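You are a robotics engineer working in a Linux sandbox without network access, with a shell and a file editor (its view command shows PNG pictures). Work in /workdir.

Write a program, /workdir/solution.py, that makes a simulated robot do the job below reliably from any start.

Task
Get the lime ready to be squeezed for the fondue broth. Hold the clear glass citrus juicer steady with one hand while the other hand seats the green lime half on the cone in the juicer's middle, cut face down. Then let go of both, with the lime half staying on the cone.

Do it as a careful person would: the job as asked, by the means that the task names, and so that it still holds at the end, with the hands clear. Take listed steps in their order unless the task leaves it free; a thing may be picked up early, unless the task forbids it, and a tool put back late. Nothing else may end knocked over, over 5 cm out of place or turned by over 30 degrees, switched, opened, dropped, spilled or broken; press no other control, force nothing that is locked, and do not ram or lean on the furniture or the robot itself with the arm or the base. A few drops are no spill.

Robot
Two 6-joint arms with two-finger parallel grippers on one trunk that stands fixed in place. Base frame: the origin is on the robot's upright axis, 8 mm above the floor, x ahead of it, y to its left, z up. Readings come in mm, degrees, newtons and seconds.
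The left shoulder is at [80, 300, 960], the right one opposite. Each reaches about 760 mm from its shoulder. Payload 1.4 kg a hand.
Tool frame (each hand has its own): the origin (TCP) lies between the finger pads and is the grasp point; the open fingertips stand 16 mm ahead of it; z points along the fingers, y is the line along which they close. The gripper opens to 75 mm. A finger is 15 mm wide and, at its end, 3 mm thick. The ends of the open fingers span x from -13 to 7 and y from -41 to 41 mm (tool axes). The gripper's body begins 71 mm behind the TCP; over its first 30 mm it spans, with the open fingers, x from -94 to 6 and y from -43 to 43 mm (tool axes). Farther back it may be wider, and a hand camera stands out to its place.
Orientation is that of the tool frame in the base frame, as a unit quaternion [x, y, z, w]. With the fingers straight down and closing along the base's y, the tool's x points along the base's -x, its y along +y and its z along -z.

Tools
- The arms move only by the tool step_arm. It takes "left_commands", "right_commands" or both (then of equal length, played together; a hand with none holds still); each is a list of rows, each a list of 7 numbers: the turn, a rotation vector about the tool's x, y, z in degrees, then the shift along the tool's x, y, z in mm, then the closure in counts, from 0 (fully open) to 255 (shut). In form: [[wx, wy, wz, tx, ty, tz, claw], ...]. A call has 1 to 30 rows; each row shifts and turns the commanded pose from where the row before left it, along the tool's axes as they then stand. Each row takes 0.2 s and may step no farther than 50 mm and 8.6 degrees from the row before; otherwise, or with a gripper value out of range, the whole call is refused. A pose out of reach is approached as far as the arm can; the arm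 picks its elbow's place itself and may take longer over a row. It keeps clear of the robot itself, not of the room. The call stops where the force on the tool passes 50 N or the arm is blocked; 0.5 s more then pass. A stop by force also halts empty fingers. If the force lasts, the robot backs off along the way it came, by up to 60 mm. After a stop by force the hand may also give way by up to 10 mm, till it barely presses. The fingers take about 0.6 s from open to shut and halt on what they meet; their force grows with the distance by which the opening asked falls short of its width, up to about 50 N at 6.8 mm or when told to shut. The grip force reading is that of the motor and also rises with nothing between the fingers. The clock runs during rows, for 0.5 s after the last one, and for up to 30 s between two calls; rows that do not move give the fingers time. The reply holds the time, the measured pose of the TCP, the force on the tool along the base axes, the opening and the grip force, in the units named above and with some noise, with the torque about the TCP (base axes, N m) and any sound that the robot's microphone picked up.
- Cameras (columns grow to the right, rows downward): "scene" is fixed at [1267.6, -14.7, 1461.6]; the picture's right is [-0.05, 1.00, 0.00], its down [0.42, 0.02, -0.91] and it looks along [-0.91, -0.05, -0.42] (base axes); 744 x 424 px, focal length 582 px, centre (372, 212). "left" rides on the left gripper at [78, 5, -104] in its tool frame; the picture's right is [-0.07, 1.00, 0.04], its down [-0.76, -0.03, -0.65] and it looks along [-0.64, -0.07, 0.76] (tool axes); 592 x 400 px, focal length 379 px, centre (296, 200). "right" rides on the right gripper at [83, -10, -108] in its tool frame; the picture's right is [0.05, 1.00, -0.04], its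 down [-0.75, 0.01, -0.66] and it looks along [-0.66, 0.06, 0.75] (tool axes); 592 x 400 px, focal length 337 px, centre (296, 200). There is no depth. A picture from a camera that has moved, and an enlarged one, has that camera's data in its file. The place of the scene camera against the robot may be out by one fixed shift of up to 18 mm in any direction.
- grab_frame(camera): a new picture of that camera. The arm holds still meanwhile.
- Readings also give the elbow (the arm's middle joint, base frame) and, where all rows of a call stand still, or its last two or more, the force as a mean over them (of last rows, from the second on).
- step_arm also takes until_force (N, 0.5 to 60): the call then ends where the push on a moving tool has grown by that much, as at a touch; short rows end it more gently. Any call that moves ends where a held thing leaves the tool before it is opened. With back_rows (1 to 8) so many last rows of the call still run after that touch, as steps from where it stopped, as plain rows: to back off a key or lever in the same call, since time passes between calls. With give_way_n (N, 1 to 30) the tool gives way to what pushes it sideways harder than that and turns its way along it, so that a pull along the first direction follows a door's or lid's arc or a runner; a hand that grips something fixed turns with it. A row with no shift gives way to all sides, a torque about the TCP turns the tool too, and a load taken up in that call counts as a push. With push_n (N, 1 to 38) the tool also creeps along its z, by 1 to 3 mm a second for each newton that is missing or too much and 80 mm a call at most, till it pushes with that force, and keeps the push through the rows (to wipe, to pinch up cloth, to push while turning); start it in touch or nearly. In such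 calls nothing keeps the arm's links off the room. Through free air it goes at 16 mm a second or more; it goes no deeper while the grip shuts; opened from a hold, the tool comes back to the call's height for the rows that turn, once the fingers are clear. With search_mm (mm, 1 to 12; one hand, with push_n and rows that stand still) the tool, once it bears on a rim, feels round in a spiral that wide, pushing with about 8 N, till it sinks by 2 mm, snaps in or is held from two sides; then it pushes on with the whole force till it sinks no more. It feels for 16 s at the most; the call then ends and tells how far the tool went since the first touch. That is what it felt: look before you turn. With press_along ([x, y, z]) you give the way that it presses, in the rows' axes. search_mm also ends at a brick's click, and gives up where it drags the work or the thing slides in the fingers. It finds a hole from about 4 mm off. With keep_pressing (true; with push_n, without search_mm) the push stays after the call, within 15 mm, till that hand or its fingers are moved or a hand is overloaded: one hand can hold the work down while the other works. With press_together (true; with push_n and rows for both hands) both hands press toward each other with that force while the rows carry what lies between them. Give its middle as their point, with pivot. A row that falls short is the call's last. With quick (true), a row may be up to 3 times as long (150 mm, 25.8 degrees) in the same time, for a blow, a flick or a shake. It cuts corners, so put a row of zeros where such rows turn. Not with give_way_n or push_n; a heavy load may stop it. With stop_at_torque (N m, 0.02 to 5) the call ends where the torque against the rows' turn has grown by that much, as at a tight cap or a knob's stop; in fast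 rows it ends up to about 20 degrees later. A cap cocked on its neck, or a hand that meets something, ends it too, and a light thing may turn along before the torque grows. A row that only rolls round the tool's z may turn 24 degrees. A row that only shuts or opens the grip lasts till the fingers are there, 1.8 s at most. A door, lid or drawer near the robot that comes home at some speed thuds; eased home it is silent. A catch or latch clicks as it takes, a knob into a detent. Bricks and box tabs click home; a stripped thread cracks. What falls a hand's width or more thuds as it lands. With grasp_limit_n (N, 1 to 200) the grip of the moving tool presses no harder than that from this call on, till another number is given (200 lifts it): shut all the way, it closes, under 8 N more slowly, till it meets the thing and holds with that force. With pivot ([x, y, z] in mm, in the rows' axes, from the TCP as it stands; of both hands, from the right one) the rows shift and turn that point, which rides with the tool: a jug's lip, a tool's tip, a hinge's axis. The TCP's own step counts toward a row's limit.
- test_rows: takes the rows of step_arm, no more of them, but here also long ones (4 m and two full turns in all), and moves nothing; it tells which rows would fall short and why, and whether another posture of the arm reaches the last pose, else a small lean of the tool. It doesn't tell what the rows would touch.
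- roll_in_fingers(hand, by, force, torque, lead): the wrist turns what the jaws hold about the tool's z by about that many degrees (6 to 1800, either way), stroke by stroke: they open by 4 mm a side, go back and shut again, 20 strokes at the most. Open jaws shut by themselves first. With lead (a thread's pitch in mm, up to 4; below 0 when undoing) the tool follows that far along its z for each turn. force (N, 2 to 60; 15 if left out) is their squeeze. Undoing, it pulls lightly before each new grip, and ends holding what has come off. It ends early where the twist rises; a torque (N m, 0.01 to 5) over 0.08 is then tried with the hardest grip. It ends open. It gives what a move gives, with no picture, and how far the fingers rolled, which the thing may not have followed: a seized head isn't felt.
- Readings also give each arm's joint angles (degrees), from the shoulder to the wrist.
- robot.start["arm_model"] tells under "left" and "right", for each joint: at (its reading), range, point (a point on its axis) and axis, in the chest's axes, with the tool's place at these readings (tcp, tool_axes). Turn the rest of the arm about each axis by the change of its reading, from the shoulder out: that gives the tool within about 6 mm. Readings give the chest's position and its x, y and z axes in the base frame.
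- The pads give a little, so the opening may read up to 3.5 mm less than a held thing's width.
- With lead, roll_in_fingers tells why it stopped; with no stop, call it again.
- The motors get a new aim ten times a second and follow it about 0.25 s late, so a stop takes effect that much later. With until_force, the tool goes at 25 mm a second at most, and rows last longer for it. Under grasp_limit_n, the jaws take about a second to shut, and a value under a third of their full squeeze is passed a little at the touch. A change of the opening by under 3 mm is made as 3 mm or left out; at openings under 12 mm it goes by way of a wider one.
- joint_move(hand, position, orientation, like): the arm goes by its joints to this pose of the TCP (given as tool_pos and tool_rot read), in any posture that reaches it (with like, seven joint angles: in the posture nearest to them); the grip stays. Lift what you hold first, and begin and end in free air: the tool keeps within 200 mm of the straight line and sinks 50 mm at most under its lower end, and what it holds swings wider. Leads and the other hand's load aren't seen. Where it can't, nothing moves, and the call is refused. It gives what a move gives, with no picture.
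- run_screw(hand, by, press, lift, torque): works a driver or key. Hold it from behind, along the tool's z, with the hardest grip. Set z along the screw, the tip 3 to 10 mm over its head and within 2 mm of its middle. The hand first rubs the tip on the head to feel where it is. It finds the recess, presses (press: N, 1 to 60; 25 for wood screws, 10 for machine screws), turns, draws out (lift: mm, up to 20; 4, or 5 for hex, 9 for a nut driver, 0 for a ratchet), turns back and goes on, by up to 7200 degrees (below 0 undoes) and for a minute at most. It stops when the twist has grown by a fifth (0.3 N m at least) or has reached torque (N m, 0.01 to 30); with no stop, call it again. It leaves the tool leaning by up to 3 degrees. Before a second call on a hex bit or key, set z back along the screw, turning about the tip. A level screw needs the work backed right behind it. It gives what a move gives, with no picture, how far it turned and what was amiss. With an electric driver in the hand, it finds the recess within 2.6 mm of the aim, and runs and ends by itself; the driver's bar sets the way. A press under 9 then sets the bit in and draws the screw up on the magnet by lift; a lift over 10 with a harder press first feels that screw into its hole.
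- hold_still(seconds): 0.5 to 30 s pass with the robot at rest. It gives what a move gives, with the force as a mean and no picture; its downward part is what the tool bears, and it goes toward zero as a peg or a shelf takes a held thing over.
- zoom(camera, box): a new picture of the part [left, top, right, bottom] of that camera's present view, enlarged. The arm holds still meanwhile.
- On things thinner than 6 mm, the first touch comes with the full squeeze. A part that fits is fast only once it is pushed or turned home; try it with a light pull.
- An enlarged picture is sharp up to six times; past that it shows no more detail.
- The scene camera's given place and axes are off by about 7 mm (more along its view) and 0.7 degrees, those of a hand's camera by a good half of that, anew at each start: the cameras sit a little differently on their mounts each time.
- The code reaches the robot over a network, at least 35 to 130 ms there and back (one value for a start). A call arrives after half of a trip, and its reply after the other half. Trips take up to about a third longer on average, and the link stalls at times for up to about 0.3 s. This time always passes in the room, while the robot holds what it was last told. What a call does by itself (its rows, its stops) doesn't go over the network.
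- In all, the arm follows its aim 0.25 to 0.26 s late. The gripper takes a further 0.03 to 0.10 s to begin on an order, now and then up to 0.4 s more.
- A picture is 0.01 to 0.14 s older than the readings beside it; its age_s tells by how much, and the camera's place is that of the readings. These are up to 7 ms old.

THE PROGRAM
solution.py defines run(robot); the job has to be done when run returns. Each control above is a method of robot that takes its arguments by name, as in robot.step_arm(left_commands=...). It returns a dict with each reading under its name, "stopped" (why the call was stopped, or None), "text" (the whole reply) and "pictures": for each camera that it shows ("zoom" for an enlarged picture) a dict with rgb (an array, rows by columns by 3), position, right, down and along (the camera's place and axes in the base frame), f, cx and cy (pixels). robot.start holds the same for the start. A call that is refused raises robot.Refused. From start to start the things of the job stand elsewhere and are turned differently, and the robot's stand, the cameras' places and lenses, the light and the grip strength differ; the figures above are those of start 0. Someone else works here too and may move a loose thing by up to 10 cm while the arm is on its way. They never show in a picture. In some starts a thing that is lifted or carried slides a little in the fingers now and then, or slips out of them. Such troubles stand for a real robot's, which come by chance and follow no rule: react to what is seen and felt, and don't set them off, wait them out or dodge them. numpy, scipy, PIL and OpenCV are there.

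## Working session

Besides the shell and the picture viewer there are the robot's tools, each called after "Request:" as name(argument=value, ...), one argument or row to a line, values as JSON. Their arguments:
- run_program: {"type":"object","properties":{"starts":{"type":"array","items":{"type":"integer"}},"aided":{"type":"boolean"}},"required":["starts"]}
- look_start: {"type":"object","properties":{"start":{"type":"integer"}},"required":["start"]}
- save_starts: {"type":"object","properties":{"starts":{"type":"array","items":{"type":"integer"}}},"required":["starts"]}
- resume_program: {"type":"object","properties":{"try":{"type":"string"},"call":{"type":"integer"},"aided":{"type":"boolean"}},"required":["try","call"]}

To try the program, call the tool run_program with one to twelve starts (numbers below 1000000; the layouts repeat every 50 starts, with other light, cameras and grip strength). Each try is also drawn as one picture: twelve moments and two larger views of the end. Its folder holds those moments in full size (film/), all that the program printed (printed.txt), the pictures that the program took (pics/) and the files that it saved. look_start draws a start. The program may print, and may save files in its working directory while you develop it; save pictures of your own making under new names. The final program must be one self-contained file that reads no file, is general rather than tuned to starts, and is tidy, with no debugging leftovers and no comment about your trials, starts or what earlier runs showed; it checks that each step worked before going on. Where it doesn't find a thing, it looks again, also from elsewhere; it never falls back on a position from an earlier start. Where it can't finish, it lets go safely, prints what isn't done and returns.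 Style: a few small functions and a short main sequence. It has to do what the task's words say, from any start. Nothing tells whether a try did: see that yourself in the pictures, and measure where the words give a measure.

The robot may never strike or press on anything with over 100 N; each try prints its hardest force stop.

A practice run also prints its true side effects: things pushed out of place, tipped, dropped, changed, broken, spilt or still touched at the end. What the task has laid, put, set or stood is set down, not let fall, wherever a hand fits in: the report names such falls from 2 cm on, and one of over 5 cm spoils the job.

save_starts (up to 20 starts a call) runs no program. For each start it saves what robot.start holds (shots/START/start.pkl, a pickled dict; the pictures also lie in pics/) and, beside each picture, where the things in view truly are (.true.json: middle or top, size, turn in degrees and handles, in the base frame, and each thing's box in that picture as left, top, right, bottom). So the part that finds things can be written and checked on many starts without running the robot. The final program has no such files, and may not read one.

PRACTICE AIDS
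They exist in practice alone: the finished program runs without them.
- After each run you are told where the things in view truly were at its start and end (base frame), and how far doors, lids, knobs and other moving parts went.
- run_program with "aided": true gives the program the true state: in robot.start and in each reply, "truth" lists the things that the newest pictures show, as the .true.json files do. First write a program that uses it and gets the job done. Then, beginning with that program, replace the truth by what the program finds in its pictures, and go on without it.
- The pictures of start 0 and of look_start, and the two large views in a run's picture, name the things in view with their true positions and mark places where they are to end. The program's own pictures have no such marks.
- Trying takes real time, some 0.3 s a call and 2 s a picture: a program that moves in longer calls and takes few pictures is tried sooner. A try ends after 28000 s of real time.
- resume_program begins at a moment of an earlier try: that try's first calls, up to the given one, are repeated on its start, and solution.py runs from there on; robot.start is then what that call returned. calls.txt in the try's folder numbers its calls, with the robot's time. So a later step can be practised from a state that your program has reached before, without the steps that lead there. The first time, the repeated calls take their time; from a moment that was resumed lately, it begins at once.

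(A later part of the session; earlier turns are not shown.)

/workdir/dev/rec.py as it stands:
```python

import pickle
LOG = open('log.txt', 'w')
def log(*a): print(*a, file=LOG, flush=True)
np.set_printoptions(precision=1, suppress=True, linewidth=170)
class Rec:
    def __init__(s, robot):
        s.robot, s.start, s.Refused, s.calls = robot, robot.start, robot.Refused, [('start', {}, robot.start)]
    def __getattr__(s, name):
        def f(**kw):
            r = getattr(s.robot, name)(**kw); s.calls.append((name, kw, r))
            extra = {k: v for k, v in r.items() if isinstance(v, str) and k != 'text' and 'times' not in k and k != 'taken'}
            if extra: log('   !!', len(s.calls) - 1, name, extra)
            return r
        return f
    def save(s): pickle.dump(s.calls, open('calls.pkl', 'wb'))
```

View /tmp/m.png

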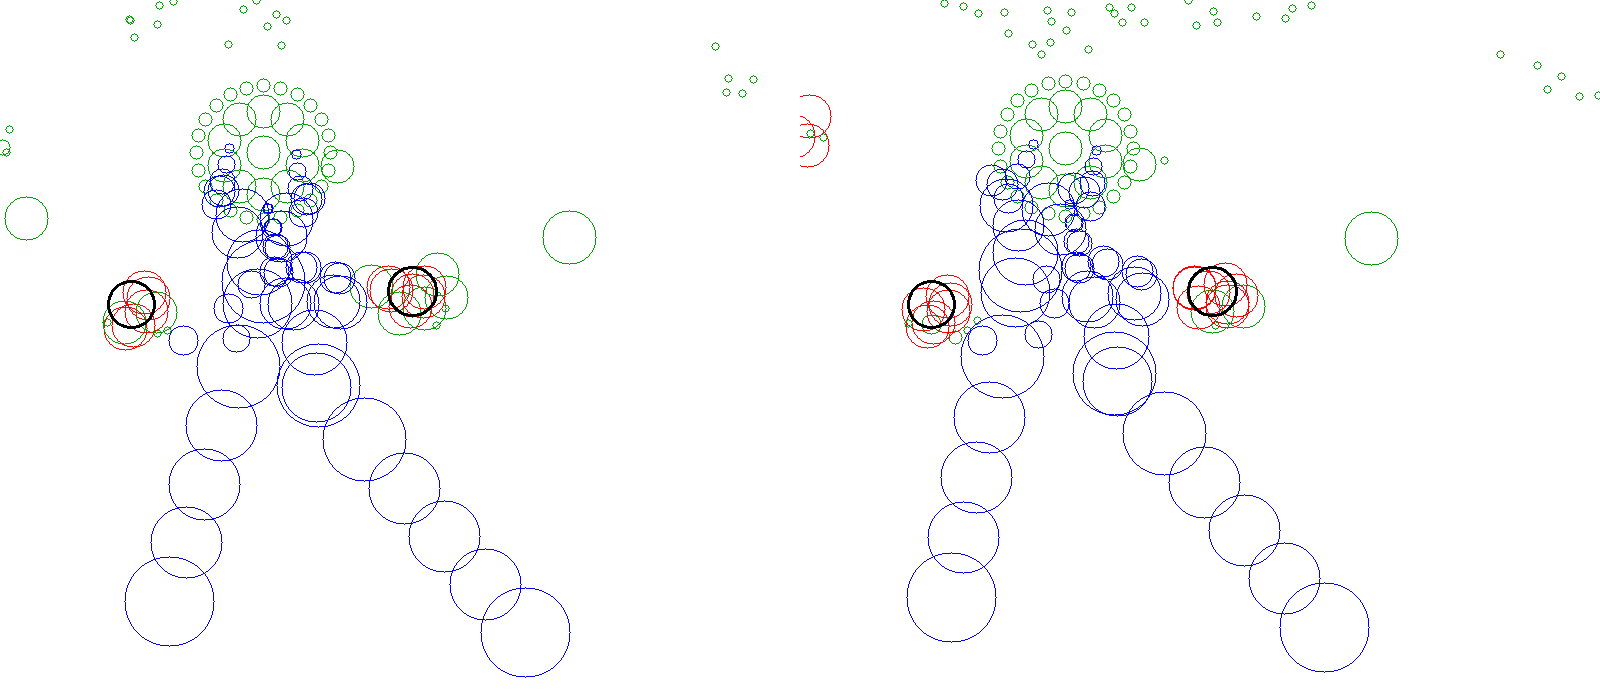

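```bash
cd /workdir && wc -l src/*.py && cat dev/build.sh
```

```text
   96 src/a_kin.py
  208 src/b_view.py
  126 src/c_arm.py
   74 src/d_survey.py
  202 src/e_counter.py
  159 src/f_poses.py
  200 src/g_steps.py
 1065 total
#!/bin/sh
# usage: dev/build.sh [final | extra files before hooks]
cd /workdir
if [ "$1" = final ]; then cat src/[a-z]_*.py > solution.py; else cat src/[a-z]_*.py dev/rec.py "$@" dev/hooks.py > solution.py; fi
python3 -m py_compile solution.py
```

```bash
cd /workdir && cat src/a_kin.py src/b_view.py src/c_arm.py
```

```text
"""Seats a lime half on a glass juicer's cone while the other hand holds the juicer by its rim.

Lengths are in mm. A thing's place is (x, y, z, size): the middle of its underside and its size against the nominal one.
"""
import copy

import cv2
import numpy as np
from scipy import optimize, spatial
from scipy.spatial.transform import Rotation

SIDE = {"left": 1, "right": -1}
UP = np.array([0.0, 0.0, 1.0])
UPPER_ARM, FOREARM, ELBOW_KINK = 264.0, np.hypot(245, 60), np.arctan2(60, 245)
JOINT_LOW = np.radians([-100, -60, 24, -87, -80, -117])
JOINT_HIGH = np.radians([100, 115, 160, 87, 80, 117])
FINGERS_DOWN = np.radians([0, 5, 87.5, 87.5, 0, 0])
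STRAIGHT_ELBOW, STRETCH = np.radians(45), np.array([0, 0.49, -1, 0.51, 0, 0])
SAG, ELBOW_SLACK = np.radians([0, 0.45, 0.1, 0, 0, 0]), np.radians([-10.5, 8])
COUNTER_HEIGHT, RIM_OPENING = 965, 70
RIM_FORCE, SLANTED_RIM_FORCE, LIME_FORCE = 3.5, 1.8, 7
AWKWARD, IMPOSSIBLE = 1.5, 40
RANDOM = np.random.default_rng(0)


class Unfinished(Exception):
    """A step that cannot be done."""


# Geometry


def turn(axis, angle):
    """Rotation matrices about a base axis (0, 1, 2) for any array of angles in radians."""
    angle = np.asarray(angle, float)
    i, j = (axis + 1) % 3, (axis + 2) % 3
    rot = np.zeros(angle.shape + (3, 3))
    rot[..., axis, axis] = 1
    rot[..., i, i] = rot[..., j, j] = np.cos(angle)
    rot[..., j, i], rot[..., i, j] = np.sin(angle), -np.sin(angle)
    return rot


def rotation(vector):
    return Rotation.from_rotvec(vector, degrees=True).as_matrix()


def unit(v):
    return v / np.linalg.norm(v, axis=-1, keepdims=True)


def circle(count):
    return turn(2, np.arange(count) * 2 * np.pi / count)[:, :, 0]


def grid(*axes):
    return np.stack(np.meshgrid(*axes), -1).reshape(-1, len(axes))


def along(corners):
    """Points on the lines from corner to corner."""
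    return np.linspace(corners[:-1], corners[1:], 12, axis=1)[:, 1:-1].reshape(-1, 3)


def forward(base, q):
    """Elbow, wrist and wrist motor, then the TCP and the tool's axes, for joint angles q."""
    q = np.moveaxis(q, -1, 0)
    yaw = turn(2, q[0])
    elbow = base + yaw @ [20, 0, 0] + yaw @ turn(1, q[1]) @ [0, 0, UPPER_ARM]
    wrist = elbow + yaw @ turn(1, q[1] + q[2] - ELBOW_KINK) @ [0, 0, FOREARM]
    link = yaw @ turn(1, q[1] + q[2] + q[3])
    rot = link @ turn(0, -q[4]) @ turn(2, q[5])
    return elbow, wrist, wrist + link @ [-66, 0, 68], wrist + link @ [0, 0, 74] + rot @ [44, 0, 166.3], rot


def inverse(base, pos, rot):
    """Joint angles for tool poses; a pose too far off gives a straight elbow, which is past its limit."""
    centre = pos - rot @ [44, 0, 166.3] - base
    yaw = np.arctan2(centre[..., 1], centre[..., 0])
    local = turn(2, -yaw) @ rot
    pitch = np.arctan2(local[..., 0, 2], local[..., 2, 2]) % (2 * np.pi)
    out = np.hypot(centre[..., 0], centre[..., 1]) - 20 - 74 * np.sin(pitch)
    rise = centre[..., 2] - 74 * np.cos(pitch)
    bend = np.arccos(np.clip((out**2 + rise**2 - UPPER_ARM**2 - FOREARM**2) / (2 * UPPER_ARM * FOREARM), -1, 1))
    shoulder = np.arctan2(out, rise) - np.arctan2(FOREARM * np.sin(bend), UPPER_ARM + FOREARM * np.cos(bend))
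    return np.stack([yaw, shoulder, bend + ELBOW_KINK, pitch - shoulder - bend - ELBOW_KINK,
                     np.arcsin(np.clip(local[..., 1, 2], -1, 1)), np.arctan2(local[..., 1, 0], local[..., 1, 1])], -1)


def within_limits(q):
    """The nearest joint angles that the arm can take; it gives up reach rather than height."""
    return np.clip(q + np.minimum(q[..., 2:3] - JOINT_LOW[2], 0) * STRETCH, JOINT_LOW, JOINT_HIGH)


def reachable(q):
    return np.minimum(q - JOINT_LOW, JOINT_HIGH - q).min(-1) > np.radians(1)


# Seeing


class View:
    """A picture and its camera. 'free' marks the pixels that the gripper doesn't hide."""

    def __init__(self, picture):
        self.rgb, self.f = picture["rgb"], picture["f"]
        self.centre = np.array([picture["cx"], picture["cy"]]) - 0.5
        self.pos = np.array(picture["position"], float)
        self.rot = Rotation.from_matrix(np.column_stack([picture[k] for k in ("right", "down", "along")])).as_matrix()
        self.grey = cv2.cvtColor(self.rgb, cv2.COLOR_RGB2GRAY)
        self.free = np.ones(self.grey.shape, np.uint8)

    def project(self, points):
        local = (points - self.pos) @ self.rot
        pixels = self.centre + self.f * local[..., :2] / np.maximum(local[..., 2:], 1)
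        return np.clip(pixels, -1e4, 1e4).astype(np.float32)

    def rays(self, pixels):
        flat = (pixels - self.centre) / self.f
        return unit(np.concatenate([flat, np.ones_like(flat[..., :1])], -1) @ self.rot.T)

    def homography(self, z):
        """Takes (x, y) on the level plane at height z to pixels."""
        lens = np.array([[self.f, 0, self.centre[0]], [0, self.f, self.centre[1]], [0, 0, 1]])
        return lens @ self.rot.T @ np.column_stack([[1, 0, 0], [0, 1, 0], z * UP - self.pos])


def sample(image, pixels):
    return cv2.remap(image, pixels, None, cv2.INTER_LINEAR)


def blurred(image, sigma):
    return cv2.GaussianBlur(image.astype(np.float32), (0, 0), sigma)


def fall(colour, view, pixels, normals, sigma):
    """By how much a colour falls across the pixels, along their normals."""
    down, right = np.gradient(colour) * view.free
    edges = blurred(np.dstack([right, down]), sigma) * -np.sqrt(2 * np.pi * (sigma**2 + 1))
    return (sample(edges, pixels) @ [1, -1j] * normals).real


class Juicer:
    """Clear glass, known by the thin edges that run along its rim and its floor."""
    name, width, rough, sure = "juicer", 145, 1.0, 0.27
    rim_radius, rim_height, seat_height, flare = 67.5, 35, 30, np.radians(19.5)
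    wall_and_cone = np.vstack([np.column_stack([circle(24) * 68 + 27 * UP, [8] * 24]), [0, 0, 36, 18]])
    dish = np.column_stack([circle(10) * 42 + 15 * UP, [18] * 10])

    @staticmethod
    def outline(eye, places):
        rings = np.array([circle(48) * Juicer.rim_radius + Juicer.rim_height * UP, circle(48) * 54.5 + 6.5 * UP])
        return places[:, None, None, :3] + places[:, None, None, 3:] * rings

    @staticmethod
    def evidence(view, pixels, normals, sigma):
        down, right = np.gradient(blurred(np.log(view.grey + 20.0), 0.8))
        energy = right**2 + down**2
        weight = view.free / (blurred(energy, 1) + 4 * np.median(energy) + 1e-9)
        edges = blurred(np.dstack([(right**2 - down**2) * weight, 2 * right * down * weight]), sigma)
        return (sample(edges, pixels) @ [1, -1j] * normals**2).real


class HiddenJuicer(Juicer):
    """The juicer where the hands may hide much of it."""
    sure = 0.15


class Handle:
    """The loop that sticks out from the juicer's rim. Its place is the juicer's, followed by its bearing."""
    bearings = np.radians(np.arange(0, 360, 1.5))
    evidence = Juicer.evidence

    @staticmethod
    def outline(eye, places):
        loop = along([[71, -17.5, 34], [87, -17.5, 34], [87, 17.5, 34], [71, 17.5, 34]])
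        return (places[:, None, :3] + places[:, None, 3:4] * (loop @ turn(2, -places[:, 4])))[:, None]


class Fingers:
    """The shut fingers as their own hand's camera sees them, in tool axes."""
    rough, sure = 0.7, 0.4
    evidence = Juicer.evidence

    @staticmethod
    def outline(eye, places):
        half = along([[6, 0, 16], [6, 1.9, 15.3], [6, 6.2, -10.8], [6, 23, -52.5], [6, 23, -64.3], [6, 0, -64.3]])
        return places[:, None, None, :3] + np.vstack([half, half[::-1] * [1, -1, 1]])


class Lime:
    """A dome, known by the fall of green-yellow colour across its outline.

    Where it has fallen over, its place is followed by its turn about its middle, round the base's x and y.
    """
    name, width, rough, sure = "lime half", 75, 2.0, 0.4
    radii, middle = np.array([26.3, 26.3, 34]), 12

    @staticmethod
    def axes(places):
        return rotation(places[..., 4:] @ np.eye(places.shape[-1] - 4, 3))

    @staticmethod
    def face(place):
        """The middle of the cut face, and the direction from there to the top of the dome."""
        axis = Lime.axes(place)[:, 2]
        return place[:3] + Lime.middle * (UP - axis), axis

    @staticmethod
    def outline(eye, places):
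        sight, axes = unit(places[:, None, :3] - eye), Lime.axes(places)
        across = unit(np.cross(sight, UP))
        outward = (circle(40)[:, :1] * across + circle(40)[:, 1:2] * np.cross(sight, across)) @ axes
        outermost = Lime.radii * unit(np.maximum(outward, [-np.inf, -np.inf, 1e-9]) * Lime.radii)
        turned = (outermost - Lime.middle * UP) @ axes.swapaxes(1, 2) + Lime.middle * UP
        return (places[:, None, :3] + places[:, None, 3:4] * turned)[:, None]

    @staticmethod
    def evidence(view, pixels, normals, sigma):
        red, green, blue = cv2.split(blurred(view.rgb, 0.7) + 2)
        colour = np.clip((1 - blue / green) / 0.38, 0, 1) * np.clip((1.4 - red / green) / 0.25, 0, 1)
        return fall(colour, view, pixels, normals, sigma)


class Edge:
    """The counter's front edge, known by the fall of its blue tint. Its place is a point on it and its slant."""
    rough, sure = 2.0, -np.inf

    @staticmethod
    def outline(eye, places):
        direction = places[:, 3:] * [1, 0, 0] + [0, 1, 0]
        return (places[:, None, :3] + np.linspace(-450, 300, 60)[:, None] * direction[:, None])[:, None]

    @staticmethod
    def evidence(view, pixels, normals, sigma):
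        _, green, blue = cv2.split(blurred(view.rgb, 0.7) + 20)
        return fall(np.clip(blue / green - np.median(blue / green), -0.15, 0.15), view, pixels, normals, sigma)


def agreement(thing, views, places, blur):
    """How well the thing's outline at each place fits the views, seen with a blur in mm."""
    total = shown = 0
    for view in views:
        pixels = view.project(thing.outline(view.pos, places))
        normals = ((np.roll(pixels, 1, 2) - np.roll(pixels, -1, 2)) @ [1j, -1]).reshape(len(places), -1)
        pixels = pixels.reshape(len(places), -1, 2)
        sigma = np.clip(blur * view.f / np.linalg.norm(places[:, :3].mean(0) - view.pos), 0.8, 15)
        free = sample(view.free, pixels)
        total = total + (free * thing.evidence(view, pixels, normals / (abs(normals) + 1e-9), sigma)).mean(1)
        shown = shown + free.mean(1)
    return total / np.maximum(shown, 0.4 + 0.3 * len(views))


def best_fit(thing, views, guess, reach, count):
    """The place within reach of the guess where the thing fits the views best, and how well it fits there."""
    reach = np.pad(reach, (0, len(guess) - len(reach)))
    jitter = np.array([0.7, 0.7, 0.7, 0.005, 3, 3])[:len(guess)]
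    places = guess + RANDOM.uniform(-1, 1, (count, len(guess))) * reach
    for blur in (3, 2.2, 1.5, 1, 0.7, 0.7):
        scores = agreement(thing, views, places, max(blur, thing.rough))
        best = places[np.argsort(-scores)[:15]]
        places = RANDOM.normal(np.repeat(best, 40, 0), jitter * blur)
        places = np.clip(places, guess - reach, guess + reach)
    return best[0], scores.max()


def locate(thing, views, guess, reach, count=3000):
    """The thing's place within reach of the guess, or None where the views don't show it there."""
    place, score = best_fit(thing, views, guess, reach, count)
    return place if score > thing.sure else None


def follow_corners(views, free):
    """Pixels (view, corner, 2) of corners followed from view to view; NaN where one isn't seen."""
    tracks = np.zeros((len(views), 0, 2), np.float32)
    flow = dict(nextPts=None, winSize=(13, 13), maxLevel=3)
    for i, (old, new) in enumerate(zip(views, views[1:])):
        unused = free.copy()
        for pixel in tracks[i, np.isfinite(tracks[i, :, 0])]:
            cv2.circle(unused, pixel.astype(int), 5, 0, -1)
        corners = cv2.goodFeaturesToTrack(blurred(old.grey, 1), 500, 0.002, 5, mask=unused, blockSize=5)[:, 0]
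        tracks = np.pad(tracks, ((0, 0), (len(corners), 0), (0, 0)), constant_values=np.nan)
        tracks[i, :len(corners)] = corners
        live = np.flatnonzero(np.isfinite(tracks[i, :, 0]))
        warp = new.homography(960) @ np.linalg.inv(old.homography(960))
        aligned = cv2.warpPerspective(new.grey, warp, old.grey.shape[::-1], borderMode=cv2.BORDER_REPLICATE,
                                      flags=cv2.WARP_INVERSE_MAP | cv2.INTER_CUBIC)
        there, found, _ = cv2.calcOpticalFlowPyrLK(old.grey, aligned, tracks[i, live], **flow)
        back, returned, _ = cv2.calcOpticalFlowPyrLK(aligned, old.grey, there, **flow)
        there = cv2.perspectiveTransform(there[:, None], warp)
        good = (found & returned & sample(free, there))[:, 0] > 0
        good &= np.linalg.norm(back - tracks[i, live], axis=1) < 0.4
        tracks[i + 1, live[good]] = there[good, 0]
    return tracks[:, np.isfinite(tracks[..., 0]).sum(0) >= 3]


def triangulate(eyes, rays, seen):
    """The points where the rays (view, corner, 3) meet, and the angle by which each ray misses its point."""
    across = (np.eye(3) - rays[..., None] * rays[..., None, :]) * seen[..., None, None]
    rows = np.concatenate([across, across @ (eyes.mean(0) - eyes)[:, None, :, None]], -1)
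    meeting = np.linalg.eigh((rows.swapaxes(2, 3) @ rows).sum(0))[1][..., 0]
    points = eyes.mean(0) + meeting[:, :3] / meeting[:, 3:]
    sights = points - eyes[:, None]
    return points, np.cross(sights, rays) * (seen / (sights * rays).sum(-1))[..., None]


# The arms


class Arm:
    """Joint angles are the motors' readings; poses are the true ones, once the joints' offsets are calibrated."""

    def __init__(self, robot, hand):
        self.robot, self.hand = robot, hand
        self.base = np.array([60.0, 300 * SIDE[hand], 960])
        self.offsets, self.opening, self.tries = np.zeros(6), 75, 0
        self.other = self.holding = self.load = None
        self.read(robot.start)
        self.aim = self.q
        pos, rot = self.pose()
        self.camera = View(robot.start["pictures"][hand])
        self.camera.pos, self.camera.rot = (self.camera.pos - pos) @ rot, rot.T @ self.camera.rot

    def read(self, reply):
        rot = Rotation.from_quat(reply[self.hand + "_tool_rot"]).as_matrix()
        self.q = inverse(self.base, np.array(reply[self.hand + "_tool_pos"]), rot)
        self.width = reply[self.hand + "_grip_width"]

    def true(self, q):
        """The true joint angles. The readings hide the shift of the TCP by the offsets, as far as the elbow allows."""
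        shift = forward(self.base, FINGERS_DOWN + self.offsets)[3] - forward(self.base, FINGERS_DOWN)[3]
        change = 100 * (inverse(self.base + shift / 100, *forward(self.base, q)[3:]) - q)
        elbow = change[..., 2:3] + 1e-9
        return q + self.offsets + change * np.clip(elbow, *ELBOW_SLACK) / elbow

    def pose(self, q=None):
        return forward(self.base, self.true(self.q if q is None else q))[3:]

    def joints(self, pos, rot):
        goal = inverse(self.base, pos, rot)
        q = goal - self.offsets
        for _ in range(4):
            q = q + goal - self.true(q)
        return q

    def heading(self, point):
        return np.arctan2(point[1] - self.base[1], point[0] - self.base[0])

    def shifted(self, q, shift):
        """Joints for the TCP shifted from its pose at q, with the tool leaning out as far as the wrist needs."""
        pos, rot = self.pose(q)
        leans = rotation(np.arange(0, 70, 0.5)[:, None] * -turn(2, self.heading(pos))[:, 1])
        options = self.joints(pos + shift, leans @ rot)
        return within_limits(options[reachable(options).argmax()])

    def spheres(self, q, opening=None):
        """Centres and radii of spheres that fill out the arm; the first five are the load and the fingertips."""
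        elbow, wrist, motor, pos, rot = forward(self.base, self.true(q))
        half = (max(self.opening, self.width) if opening is None else opening) / 2
        side = np.array([[-2, half + 1, 11, 5], [-6, half + 3, -8, 9], [-9, half + 7, -28, 13], [-8, half + 11, -53, 15],
                         [-36, half + 11, -50, 16], [-70, half + 11, -62, 16], [-20, 22, -86, 26], [-68, 22, -86, 27]])
        hand = np.vstack([[0, 0, 0, 16 if self.holding is Lime else -50], np.hstack([side, side * [1, -1, 1, 1]]).reshape(-1, 4),
                          [-44, 0, -125, 33], [-44, 0, -170, 35], [35, 0, -118, 14],
                          [*(self.camera.pos - 14 * self.camera.rot[:, 2]), 15]])
        links = np.stack([motor, *np.linspace(wrist, elbow, 5)], -2)
        centres = np.concatenate([pos[..., None, :] + hand[:, :3] @ np.swapaxes(rot, -1, -2), links], -2)
        return centres, np.r_[hand[:, 3], 42, 42, 36, 36, 36, 45]

    def obstacle(self, q=None, opening=None):
        """The spheres (x, y, z, radius) that the other arm keeps out of; the links get a wider berth than the hand."""
        centres, radii = self.spheres(self.q if q is None else q, opening)
        return np.column_stack([centres, radii + np.interp(radii, [15, 36], [0, 25])])

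    def unhidden(self, opening):
        """The pixels of the hand's camera that the gripper leaves free."""
        finger = np.array([[x, opening / 2 + y, z] for z, back, thick in ((21, -8, 7), (-60, -95, 36), (-75, -95, 36))
                           for x in (back, 5) for y in (-3, thick)])
        free = np.ones_like(self.camera.free)
        for part in (finger, finger * [1, -1, 1], grid((-97, 9), (-52, 52), (-64, -85))):
            cv2.fillConvexPoly(free, cv2.convexHull(self.camera.project(part).astype(np.int32)), 0)
        return cv2.erode(free, np.ones((7, 7)), borderValue=0)

    def look(self):
        self.move(self.aim)
        view = View(self.robot.grab_frame(camera=self.hand)["pictures"][self.hand])
        pos, rot = self.pose()
        view.pos, view.rot, view.free = pos + rot @ self.camera.pos, rot @ self.camera.rot, self.unhidden(self.width)
        return view

    def move(self, *stations, step=30, **options):
        """Goes through the joint stations, about step mm a row. Returns whether it got through without a stop."""
        path = [self.aim]
        for goal in within_limits(np.array(stations)):
            pos, rot = self.pose(np.linspace(path[-1], goal, 21))
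            way = max(np.linalg.norm(np.diff(pos, axis=0), axis=1).max(),
                      200 * np.linalg.norm(np.diff(rot, axis=0), axis=(1, 2)).max())
            path.extend(np.linspace(path[-1], goal, int(20 * way / step) + 2)[1:])
        pos, rot = forward(self.base, np.array(path))[3:]
        back = Rotation.from_matrix(rot[:-1]).inv()
        rows = np.column_stack([(back * Rotation.from_matrix(rot[1:])).as_rotvec(degrees=True),
                                back.apply(np.diff(pos, axis=0)), [round(255 - 3.4 * self.opening)] * len(back)])
        for first in range(0, len(rows), 30):
            reply = self.robot.step_arm(**{self.hand + "_commands": rows[first:first + 30].tolist()}, **options)
            self.read(reply)
            self.other.read(reply)
            if f"{self.other.hand} hand" in (reply["stopped"] or ""):
                self.other.aim = self.other.q
            if reply["stopped"] or "out of reach" in reply["text"]:
                self.aim = self.q
                return False
        self.aim = path[-1]
        return True

    def settle(self, goal):
        """Goes slowly to the goal and makes up for what the soft joints stay short. Returns whether it is there."""
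        aim = goal
        for gain in (0.8, 0.6, 0.5, 0.5, 0.5, 0):
            if not self.move(aim, aim, aim, step=6):
                return False
            miss, lag = self.pose()[0] - self.pose(goal)[0], goal - self.q
            if np.linalg.norm(miss) < 2:
                break
            if goal[2] < STRAIGHT_ELBOW:
                lag += lag[2] * STRETCH
            aim = np.clip(aim + gain * lag, goal - 0.05, goal + 0.05)
        return np.linalg.norm(miss / [7, 7, 11]) < 1

    def shut(self, force):
        self.opening = 0
        self.move(*[self.aim] * 10, grasp_limit_n=float(force))
```

```bash
cd /workdir && cat src/d_survey.py src/e_counter.py
```

```text
# Surveying the counter


def survey_stations(arm):
    """Two arcs high over the counter's front, with the camera rolled so that it looks down."""
    out = [[-yaw, -12, 68, 76, yaw - 3, 105] for yaw in range(0, 61, 12)]
    home = [[-yaw, -3, 47, 84, yaw - 30, 105] for yaw in range(60, -1, -12)]
    side = SIDE[arm.hand]
    return np.radians(out + home) * [side, 1, 1, 1, side, side]


def parked(arm):
    return survey_stations(arm)[0]


def raise_arm(arm):
    """Draws the hand in from the counter's edge and takes it up above everything that stands there."""
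    pos = arm.pose()[0]
    near = arm.base + 240 * unit((pos - arm.base) * [1, 1, 0])
    steps = [arm.shifted(arm.q, [*(near - pos)[:2], z - pos[2]]) for z in (pos[2] + 30, 1090, 1240)]
    arm.move(steps[0])
    arm.opening = 0
    if not arm.move(*steps[1:], parked(arm)):
        raise Unfinished(f"the {arm.hand} arm was stopped on its way up")


def calibrate_camera(arm, views):
    """Corrects the camera's place on the hand by where it sees the shut fingers."""
    for view in views:
        view.pos, view.rot, view.free = arm.camera.pos, arm.camera.rot, arm.camera.free
    fingers = locate(Fingers, views[::2], np.zeros(4), np.array([13, 11, 15, 0]), 25000)
    if fingers is not None:
        arm.camera.pos = arm.camera.pos - fingers[:3]


def calibrate_joints(arm, views, joints):
    """Finds the joints' offsets that make the views agree, puts the views right and returns the points they show."""
    free = arm.unhidden(0)
    pixels = follow_corners(views, free)
    seen, rays = np.isfinite(pixels[..., 0]), arm.camera.rays(np.nan_to_num(pixels))
    spread = np.r_[0.3, 0.3, 0.2, 3, 1.5, 2.5, [0.25] * 3, [0.1] * 3 * len(views)]

    def cameras(errors):
        """Errors in degrees: of the six joints, of the camera's mount, and the play in each view."""
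        arm.offsets = SAG + np.radians(errors[:6])
        pos, rot = arm.pose(joints)
        return pos + rot @ arm.camera.pos, rot @ rotation(errors[6:9] + errors[9:].reshape(-1, 3))

    def misfit(x, corners):
        eyes, rot = cameras(x * spread)
        misses = triangulate(eyes, rays[:, corners] @ rot.transpose(0, 2, 1), seen[:, corners])[1]
        return np.r_[0.5 * np.arcsinh(1200 * misses[seen[:, corners]].ravel()), x]

    longest = np.argsort(-seen.sum(0))[:800]
    errors = spread * optimize.least_squares(misfit, 0 * spread, args=(longest,), max_nfev=25).x
    eyes, rot = cameras(errors)
    for view, eye, tool in zip(views, eyes, rot):
        view.pos, view.rot, view.free = eye, tool @ arm.camera.rot, free
    arm.camera.rot = rotation(errors[6:9]) @ arm.camera.rot
    points, misses = triangulate(eyes, rays @ rot.transpose(0, 2, 1), seen)
    return points[np.linalg.norm(misses, axis=2).max(0) < 0.002]


def survey(arm):
    """Looks the counter over and calibrates the arm by it. Returns the views and the points that they show."""
    views, joints = [], []
    for station in survey_stations(arm):
        arm.move(station)
        views.append(arm.look())
        joints.append(arm.q)
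    calibrate_camera(arm, [copy.copy(view) for view in views])
    return views, calibrate_joints(arm, views, np.array(joints))


def nearness(centres, radii, obstacles, posts=False):
    """About 1 for each sphere that just touches an obstacle (x, y, z, radius), falling off quickly with the gap."""
    x, y, z = np.ascontiguousarray(np.moveaxis(centres, -1, 0), np.float32)
    gaps = np.full_like(z, 300)
    for ox, oy, oz, radius in obstacles.tolist():
        rise = np.maximum(z - oz, 0) if posts else z - oz
        gaps = np.minimum(gaps, np.sqrt((x - ox)**2 + (y - oy)**2 + rise**2) - radius)
    return np.exp((radii - gaps) / 5).sum(-1)


class Counter:
    """What is known of the counter. Obstacles are upright posts with round tops: (x, y, z, radius)."""

    def __init__(self, robot, arms):
        self.robot, self.arms = robot, arms
        views, points = zip(*[survey(arm) for arm in arms])
        points = np.vstack(points)
        points = points[(points[:, 0] > 280) & (points[:, 0] < 900) & (abs(points[:, 1]) < 560)]
        levels = np.arange(780.0, 1030)
        above = points[:, 2] - levels[:, None] + 4
        self.z = levels[((abs(above - 14) < 14).sum(1) - 3 * (abs(above + 14) < 14).sum(1)).argmax()]
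        self.places, self.handle = {}, 0 * Handle.bearings
        self.find(Juicer, views)
        self.find(Lime, views[::-1])
        self.spot = self.places[Lime]
        for some in views[::-1]:
            self.sight(Juicer, some)
        self.edge = locate(Edge, sum(views, [])[::2], np.r_[self.places[Juicer][:3] - [170, 0, 25], 0],
                           np.array([110, 0, 0, 0.4]))
        points = points[spatial.KDTree(points).query_ball_point(points, 30, return_length=True) >= 3]
        for thing, reach in ((Juicer, [100, 100, 120]), (Lime, [42, 42, 55])):
            points = points[np.linalg.norm((points - self.places[thing][:3]) / reach, axis=1) > 1]
        self.clutter = self.as_posts(points)

    def as_posts(self, points):
        """Only the near side of a tall thing shows, and not always its top, so it gets room to spare."""
        points = points[np.argsort(-points[:, 2])]
        height = points[:, 2] - self.z
        around = np.median(height[spatial.KDTree(points[:, :2]).query(points[:, :2], 7)[1]], axis=1)
        points = points[(height > np.where(around > 12, 12, 45)) & (height < 260)]
        points = points[np.unique(points[:, :2] // 18, axis=0, return_index=True)[1]]
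        height = points[:, 2] - self.z
        tops = self.z + np.interp(height, [4, 50, 65, 125, 145, 260], [0, 46, 80, 130, 205, 230])
        return np.column_stack([points[:, :2], tops, np.interp(height, [50, 65], [4, 22])])

    def find(self, thing, sets_of_views):
        """Searches the whole work area in each set of views, and then with the scene camera."""
        raised = 15 * (thing is Lime)
        middle, reach = np.array([580, 0, self.z + raised, self.z / COUNTER_HEIGHT]), np.array([270, 340, 10 + raised, 0.03])
        for views in [*sets_of_views, None]:
            views = views or [View(self.robot.grab_frame(camera="scene")["pictures"]["scene"])]
            place = locate(thing, views, middle, reach, 30000)
            if place is not None:
                self.places[thing] = place
                self.handle *= thing is not Juicer
                return
        raise Unfinished(f"the {thing.name} is nowhere to be seen")

    def sight(self, thing, views):
        """Corrects a thing's place by views of it. Returns whether they show it about where it was."""
        guess = np.r_[self.places[thing][:3], self.z / COUNTER_HEIGHT]
        place = locate(thing, views, guess, np.array([40, 30, 18, 0.012]), 20000)
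        if place is None:
            return False
        self.places[thing] = place
        if thing is Juicer:
            self.z = place[2]
            self.handle += agreement(Handle, views, grid(*place, Handle.bearings), 1)
        return True

    def scene_view(self):
        """An enlarged picture of the juicer by the scene camera."""
        scene, point = View(self.robot.start["pictures"]["scene"]), self.places[Juicer][:3]
        size = np.array(scene.grey.shape[::-1])
        half = size * min(0.22 * scene.f / np.linalg.norm(point - scene.pos), 0.5)
        middle = np.clip(scene.project(point + 20 * UP), half, size - half)
        box = np.r_[middle - half, middle + half].round().tolist()
        return View(self.robot.zoom(camera="scene", box=box)["pictures"]["zoom"])

    def witnesses(self, arm):
        """Those of the waiting arm's camera and the scene camera that show the juicer, each with its error."""
        place = self.places[Juicer]
        near = locate(HiddenJuicer, [arm.look()], place, np.array([14, 14, 8, 0]), 6000)
        far = locate(HiddenJuicer, [self.scene_view()], place, np.array([60, 60, 0, 0]), 6000)
        if near is not None:
            place[:2] = (place + near)[:2] / 2
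        sightings = (arm.look, near), (self.scene_view, far)
        return [(look, (seen - place)[:3]) for look, seen in sightings if seen is not None]

    def follow_juicer(self, witnesses):
        """Corrects the juicer's place by how far the witnesses have seen it shift."""
        views = [look() for look, _ in witnesses]
        for view, (_, error) in zip(views, witnesses):
            view.pos -= error
        place = locate(HiddenJuicer, views, self.places[Juicer], np.array([24, 24, 0, 0]))
        if place is not None:
            self.places[Juicer] = place

    def depth(self, points):
        """How far the points lie behind the counter's front edge."""
        return (points[..., :2] - self.edge[:2]) @ unit([1, -self.edge[3]])

    def handle_side(self):
        return turn(2, Handle.bearings[self.handle.argmax()])[:, 0]

    def on_juicer(self, *posts):
        return self.places[Juicer] * [1, 1, 1, 0] + self.places[Juicer][3] * np.vstack(posts)

    def posts(self, *things):
        posts = [self.clutter]
        if Juicer in things:
            posts.append(self.on_juicer(Juicer.wall_and_cone, Juicer.dish, [*(76 * self.handle_side() + 20 * UP), 18]))
        if Lime in things:
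            posts.append([*(self.places[Lime][:3] + 7 * UP), 27])
        return np.vstack(posts)

    def crowding(self, arm, q, things, opening=None, touching=False):
        """How near the arm at q comes to the counter, the clutter, the things and the other arm."""
        centres, radii = arm.spheres(q, opening)
        floor = self.z + np.clip(self.depth(centres) + 8, -30, 0)
        low = np.exp((floor + radii - centres[..., 2]) / 3)[..., 5 * touching:].sum(-1)
        return (low + nearness(centres, radii, self.posts(*things), posts=True)
                + nearness(centres, radii, arm.other.obstacle()))

    def pose_costs(self, arm, pos, rot, things, shifts=(), **how):
        """How crowded it is at the poses, on the way down to them and where they are shifted to."""
        cost = self.crowding(arm, arm.joints(pos + approach(rot), rot), things, **how)
        for shift in (0, *shifts):
            q = arm.joints(pos + shift, rot)
            cost = cost + np.where(reachable(q), self.crowding(arm, q, things, **how), np.inf)
        return cost

    def best_pose(self, arm, pos, rot, cost, things, **how):
        """The joints and cost of the cheapest of the poses."""
        q = arm.joints(pos, rot)
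        few = np.argsort(np.where(reachable(q), cost, np.inf))[:2500]
        cost = cost[few] + self.pose_costs(arm, pos[few], rot[few], things, **how)
        return q[few[cost.argmin()]], cost.min()

    def travel(self, arm, goal):
        """Goes to the goal by the shortest way that keeps clear, drawing in or rising where it must."""
        things = [Juicer] if Lime in (arm.holding, arm.other.holding) else [Juicer, Lime]

        def detours(q):
            pos = arm.pose(q)[0]
            inward = arm.base + 240 * turn(2, arm.heading(pos))[:, 0] - pos
            return np.array([arm.shifted(q, [*(share * inward[:2]), min(rise, max(1280 - pos[2], 0))])
                             for share in (0, 0.25, 0.6, 1) for rise in (0, 35, 110, 260)])

        def leg(start, end):
            path = np.linspace(*np.broadcast_arrays(start, end), 22)
            length = np.linalg.norm(np.diff(arm.pose(path)[0], axis=0), axis=-1).sum(0)
            return length / 1000 + 0.5 * self.crowding(arm, path[1:], things).sum(0) * np.minimum(length / 100, 2)

        out, back = detours(arm.aim), detours(goal)
        cost = leg(arm.aim, out)[:, None] + leg(out[:, None], back) + leg(back, goal)
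        i, j = np.unravel_index(cost.argmin(), cost.shape)
        return arm.move(out[i], back[j], goal, step=15 if arm.holding else 30)

    def viewpoint(self, arm, thing, dip, swing=0):
        """Joints from which the camera sees all of the thing from close by, looking down by about dip degrees."""
        count, place = 40000, self.places[thing]
        rot = tool_turns(arm, place, RANDOM.uniform([-50, 0, -115], [50, 90, 115], (count, 3)))
        pixels = RANDOM.uniform(0, 1, (count, 2)) * arm.camera.centre * [2, 1.3]
        sight, distance = np.einsum("nij,nj->ni", rot, arm.camera.rays(pixels)), RANDOM.uniform(190, 450, count)
        pos = place[:3] + 18 * UP - sight * distance[:, None] - rot @ arm.camera.pos
        hull = place[:3] + np.vstack([circle(8) * thing.width / 2 + z * UP for z in (0, 38)])
        hidden = 1 - sample(arm.unhidden(0), arm.camera.project((hull - pos[:, None]) @ rot).reshape(200, -1, 2))
        wanted = turn(2, arm.heading(place) + np.radians(swing)) @ turn(1, np.radians(dip))[:, 0]
        cost = distance / 250 + 2 * ((sight - wanted)**2).sum(1) + 3 * hidden.reshape(count, -1).mean(1)
        cost += 0.1 * abs(arm.joints(pos, rot) - arm.q).sum(1)
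        cost += np.exp((self.z + 60 - pos[:, 2]) / 10)
        between = place[:3] + 18 * UP - sight[:, None] * np.arange(70, 200, 40)[:, None]
        cost += np.minimum(nearness(between, 10, arm.other.obstacle()), 3)
        return self.best_pose(arm, pos, rot, cost / 4, [Juicer, Lime])[0]

    def looks(self, arm, stations):
        views = []
        for station in stations:
            self.travel(arm, station)
            views.append(arm.look())
        return views

    def inspect(self, arm, thing):
        """Places a thing exactly, by a steep and a flat look from close by; seeks it anew if it has gone."""
        arm.opening = 0
        for _ in range(3):
            if self.sight(thing, self.looks(arm, (self.viewpoint(arm, thing, dip) for dip in (65, 22)))):
                return self.places[thing]
            self.find(thing, [self.looks(arm, survey_stations(arm)[[4, 6, 8, 11]])])
        raise Unfinished(f"the {thing.name} can't be made out from close by")

    def inspect_lean(self, arm):
        """Looks at the lime from three sides, and notes how it lies if it has fallen over or into the juicer's dish."""
        views = self.looks(arm, (self.viewpoint(arm, Lime, *way) for way in ((28, -55), (75, 0), (28, 55))))
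        upright, reach = self.places[Lime][:4], [18, 18, 18, 0, 180, 180]
        leaning, score = best_fit(Lime, views, np.r_[upright, 0, 0], reach, 30000)
        over = np.hypot(*leaning[4:]) > 45 and score > best_fit(Lime, views, upright, reach[:4], 6000)[1] + 0.06
        in_dish = np.linalg.norm(leaning[:2] - self.places[Juicer][:2]) < Juicer.rim_radius
        self.places[Lime] = leaning if over or in_dish else upright
```

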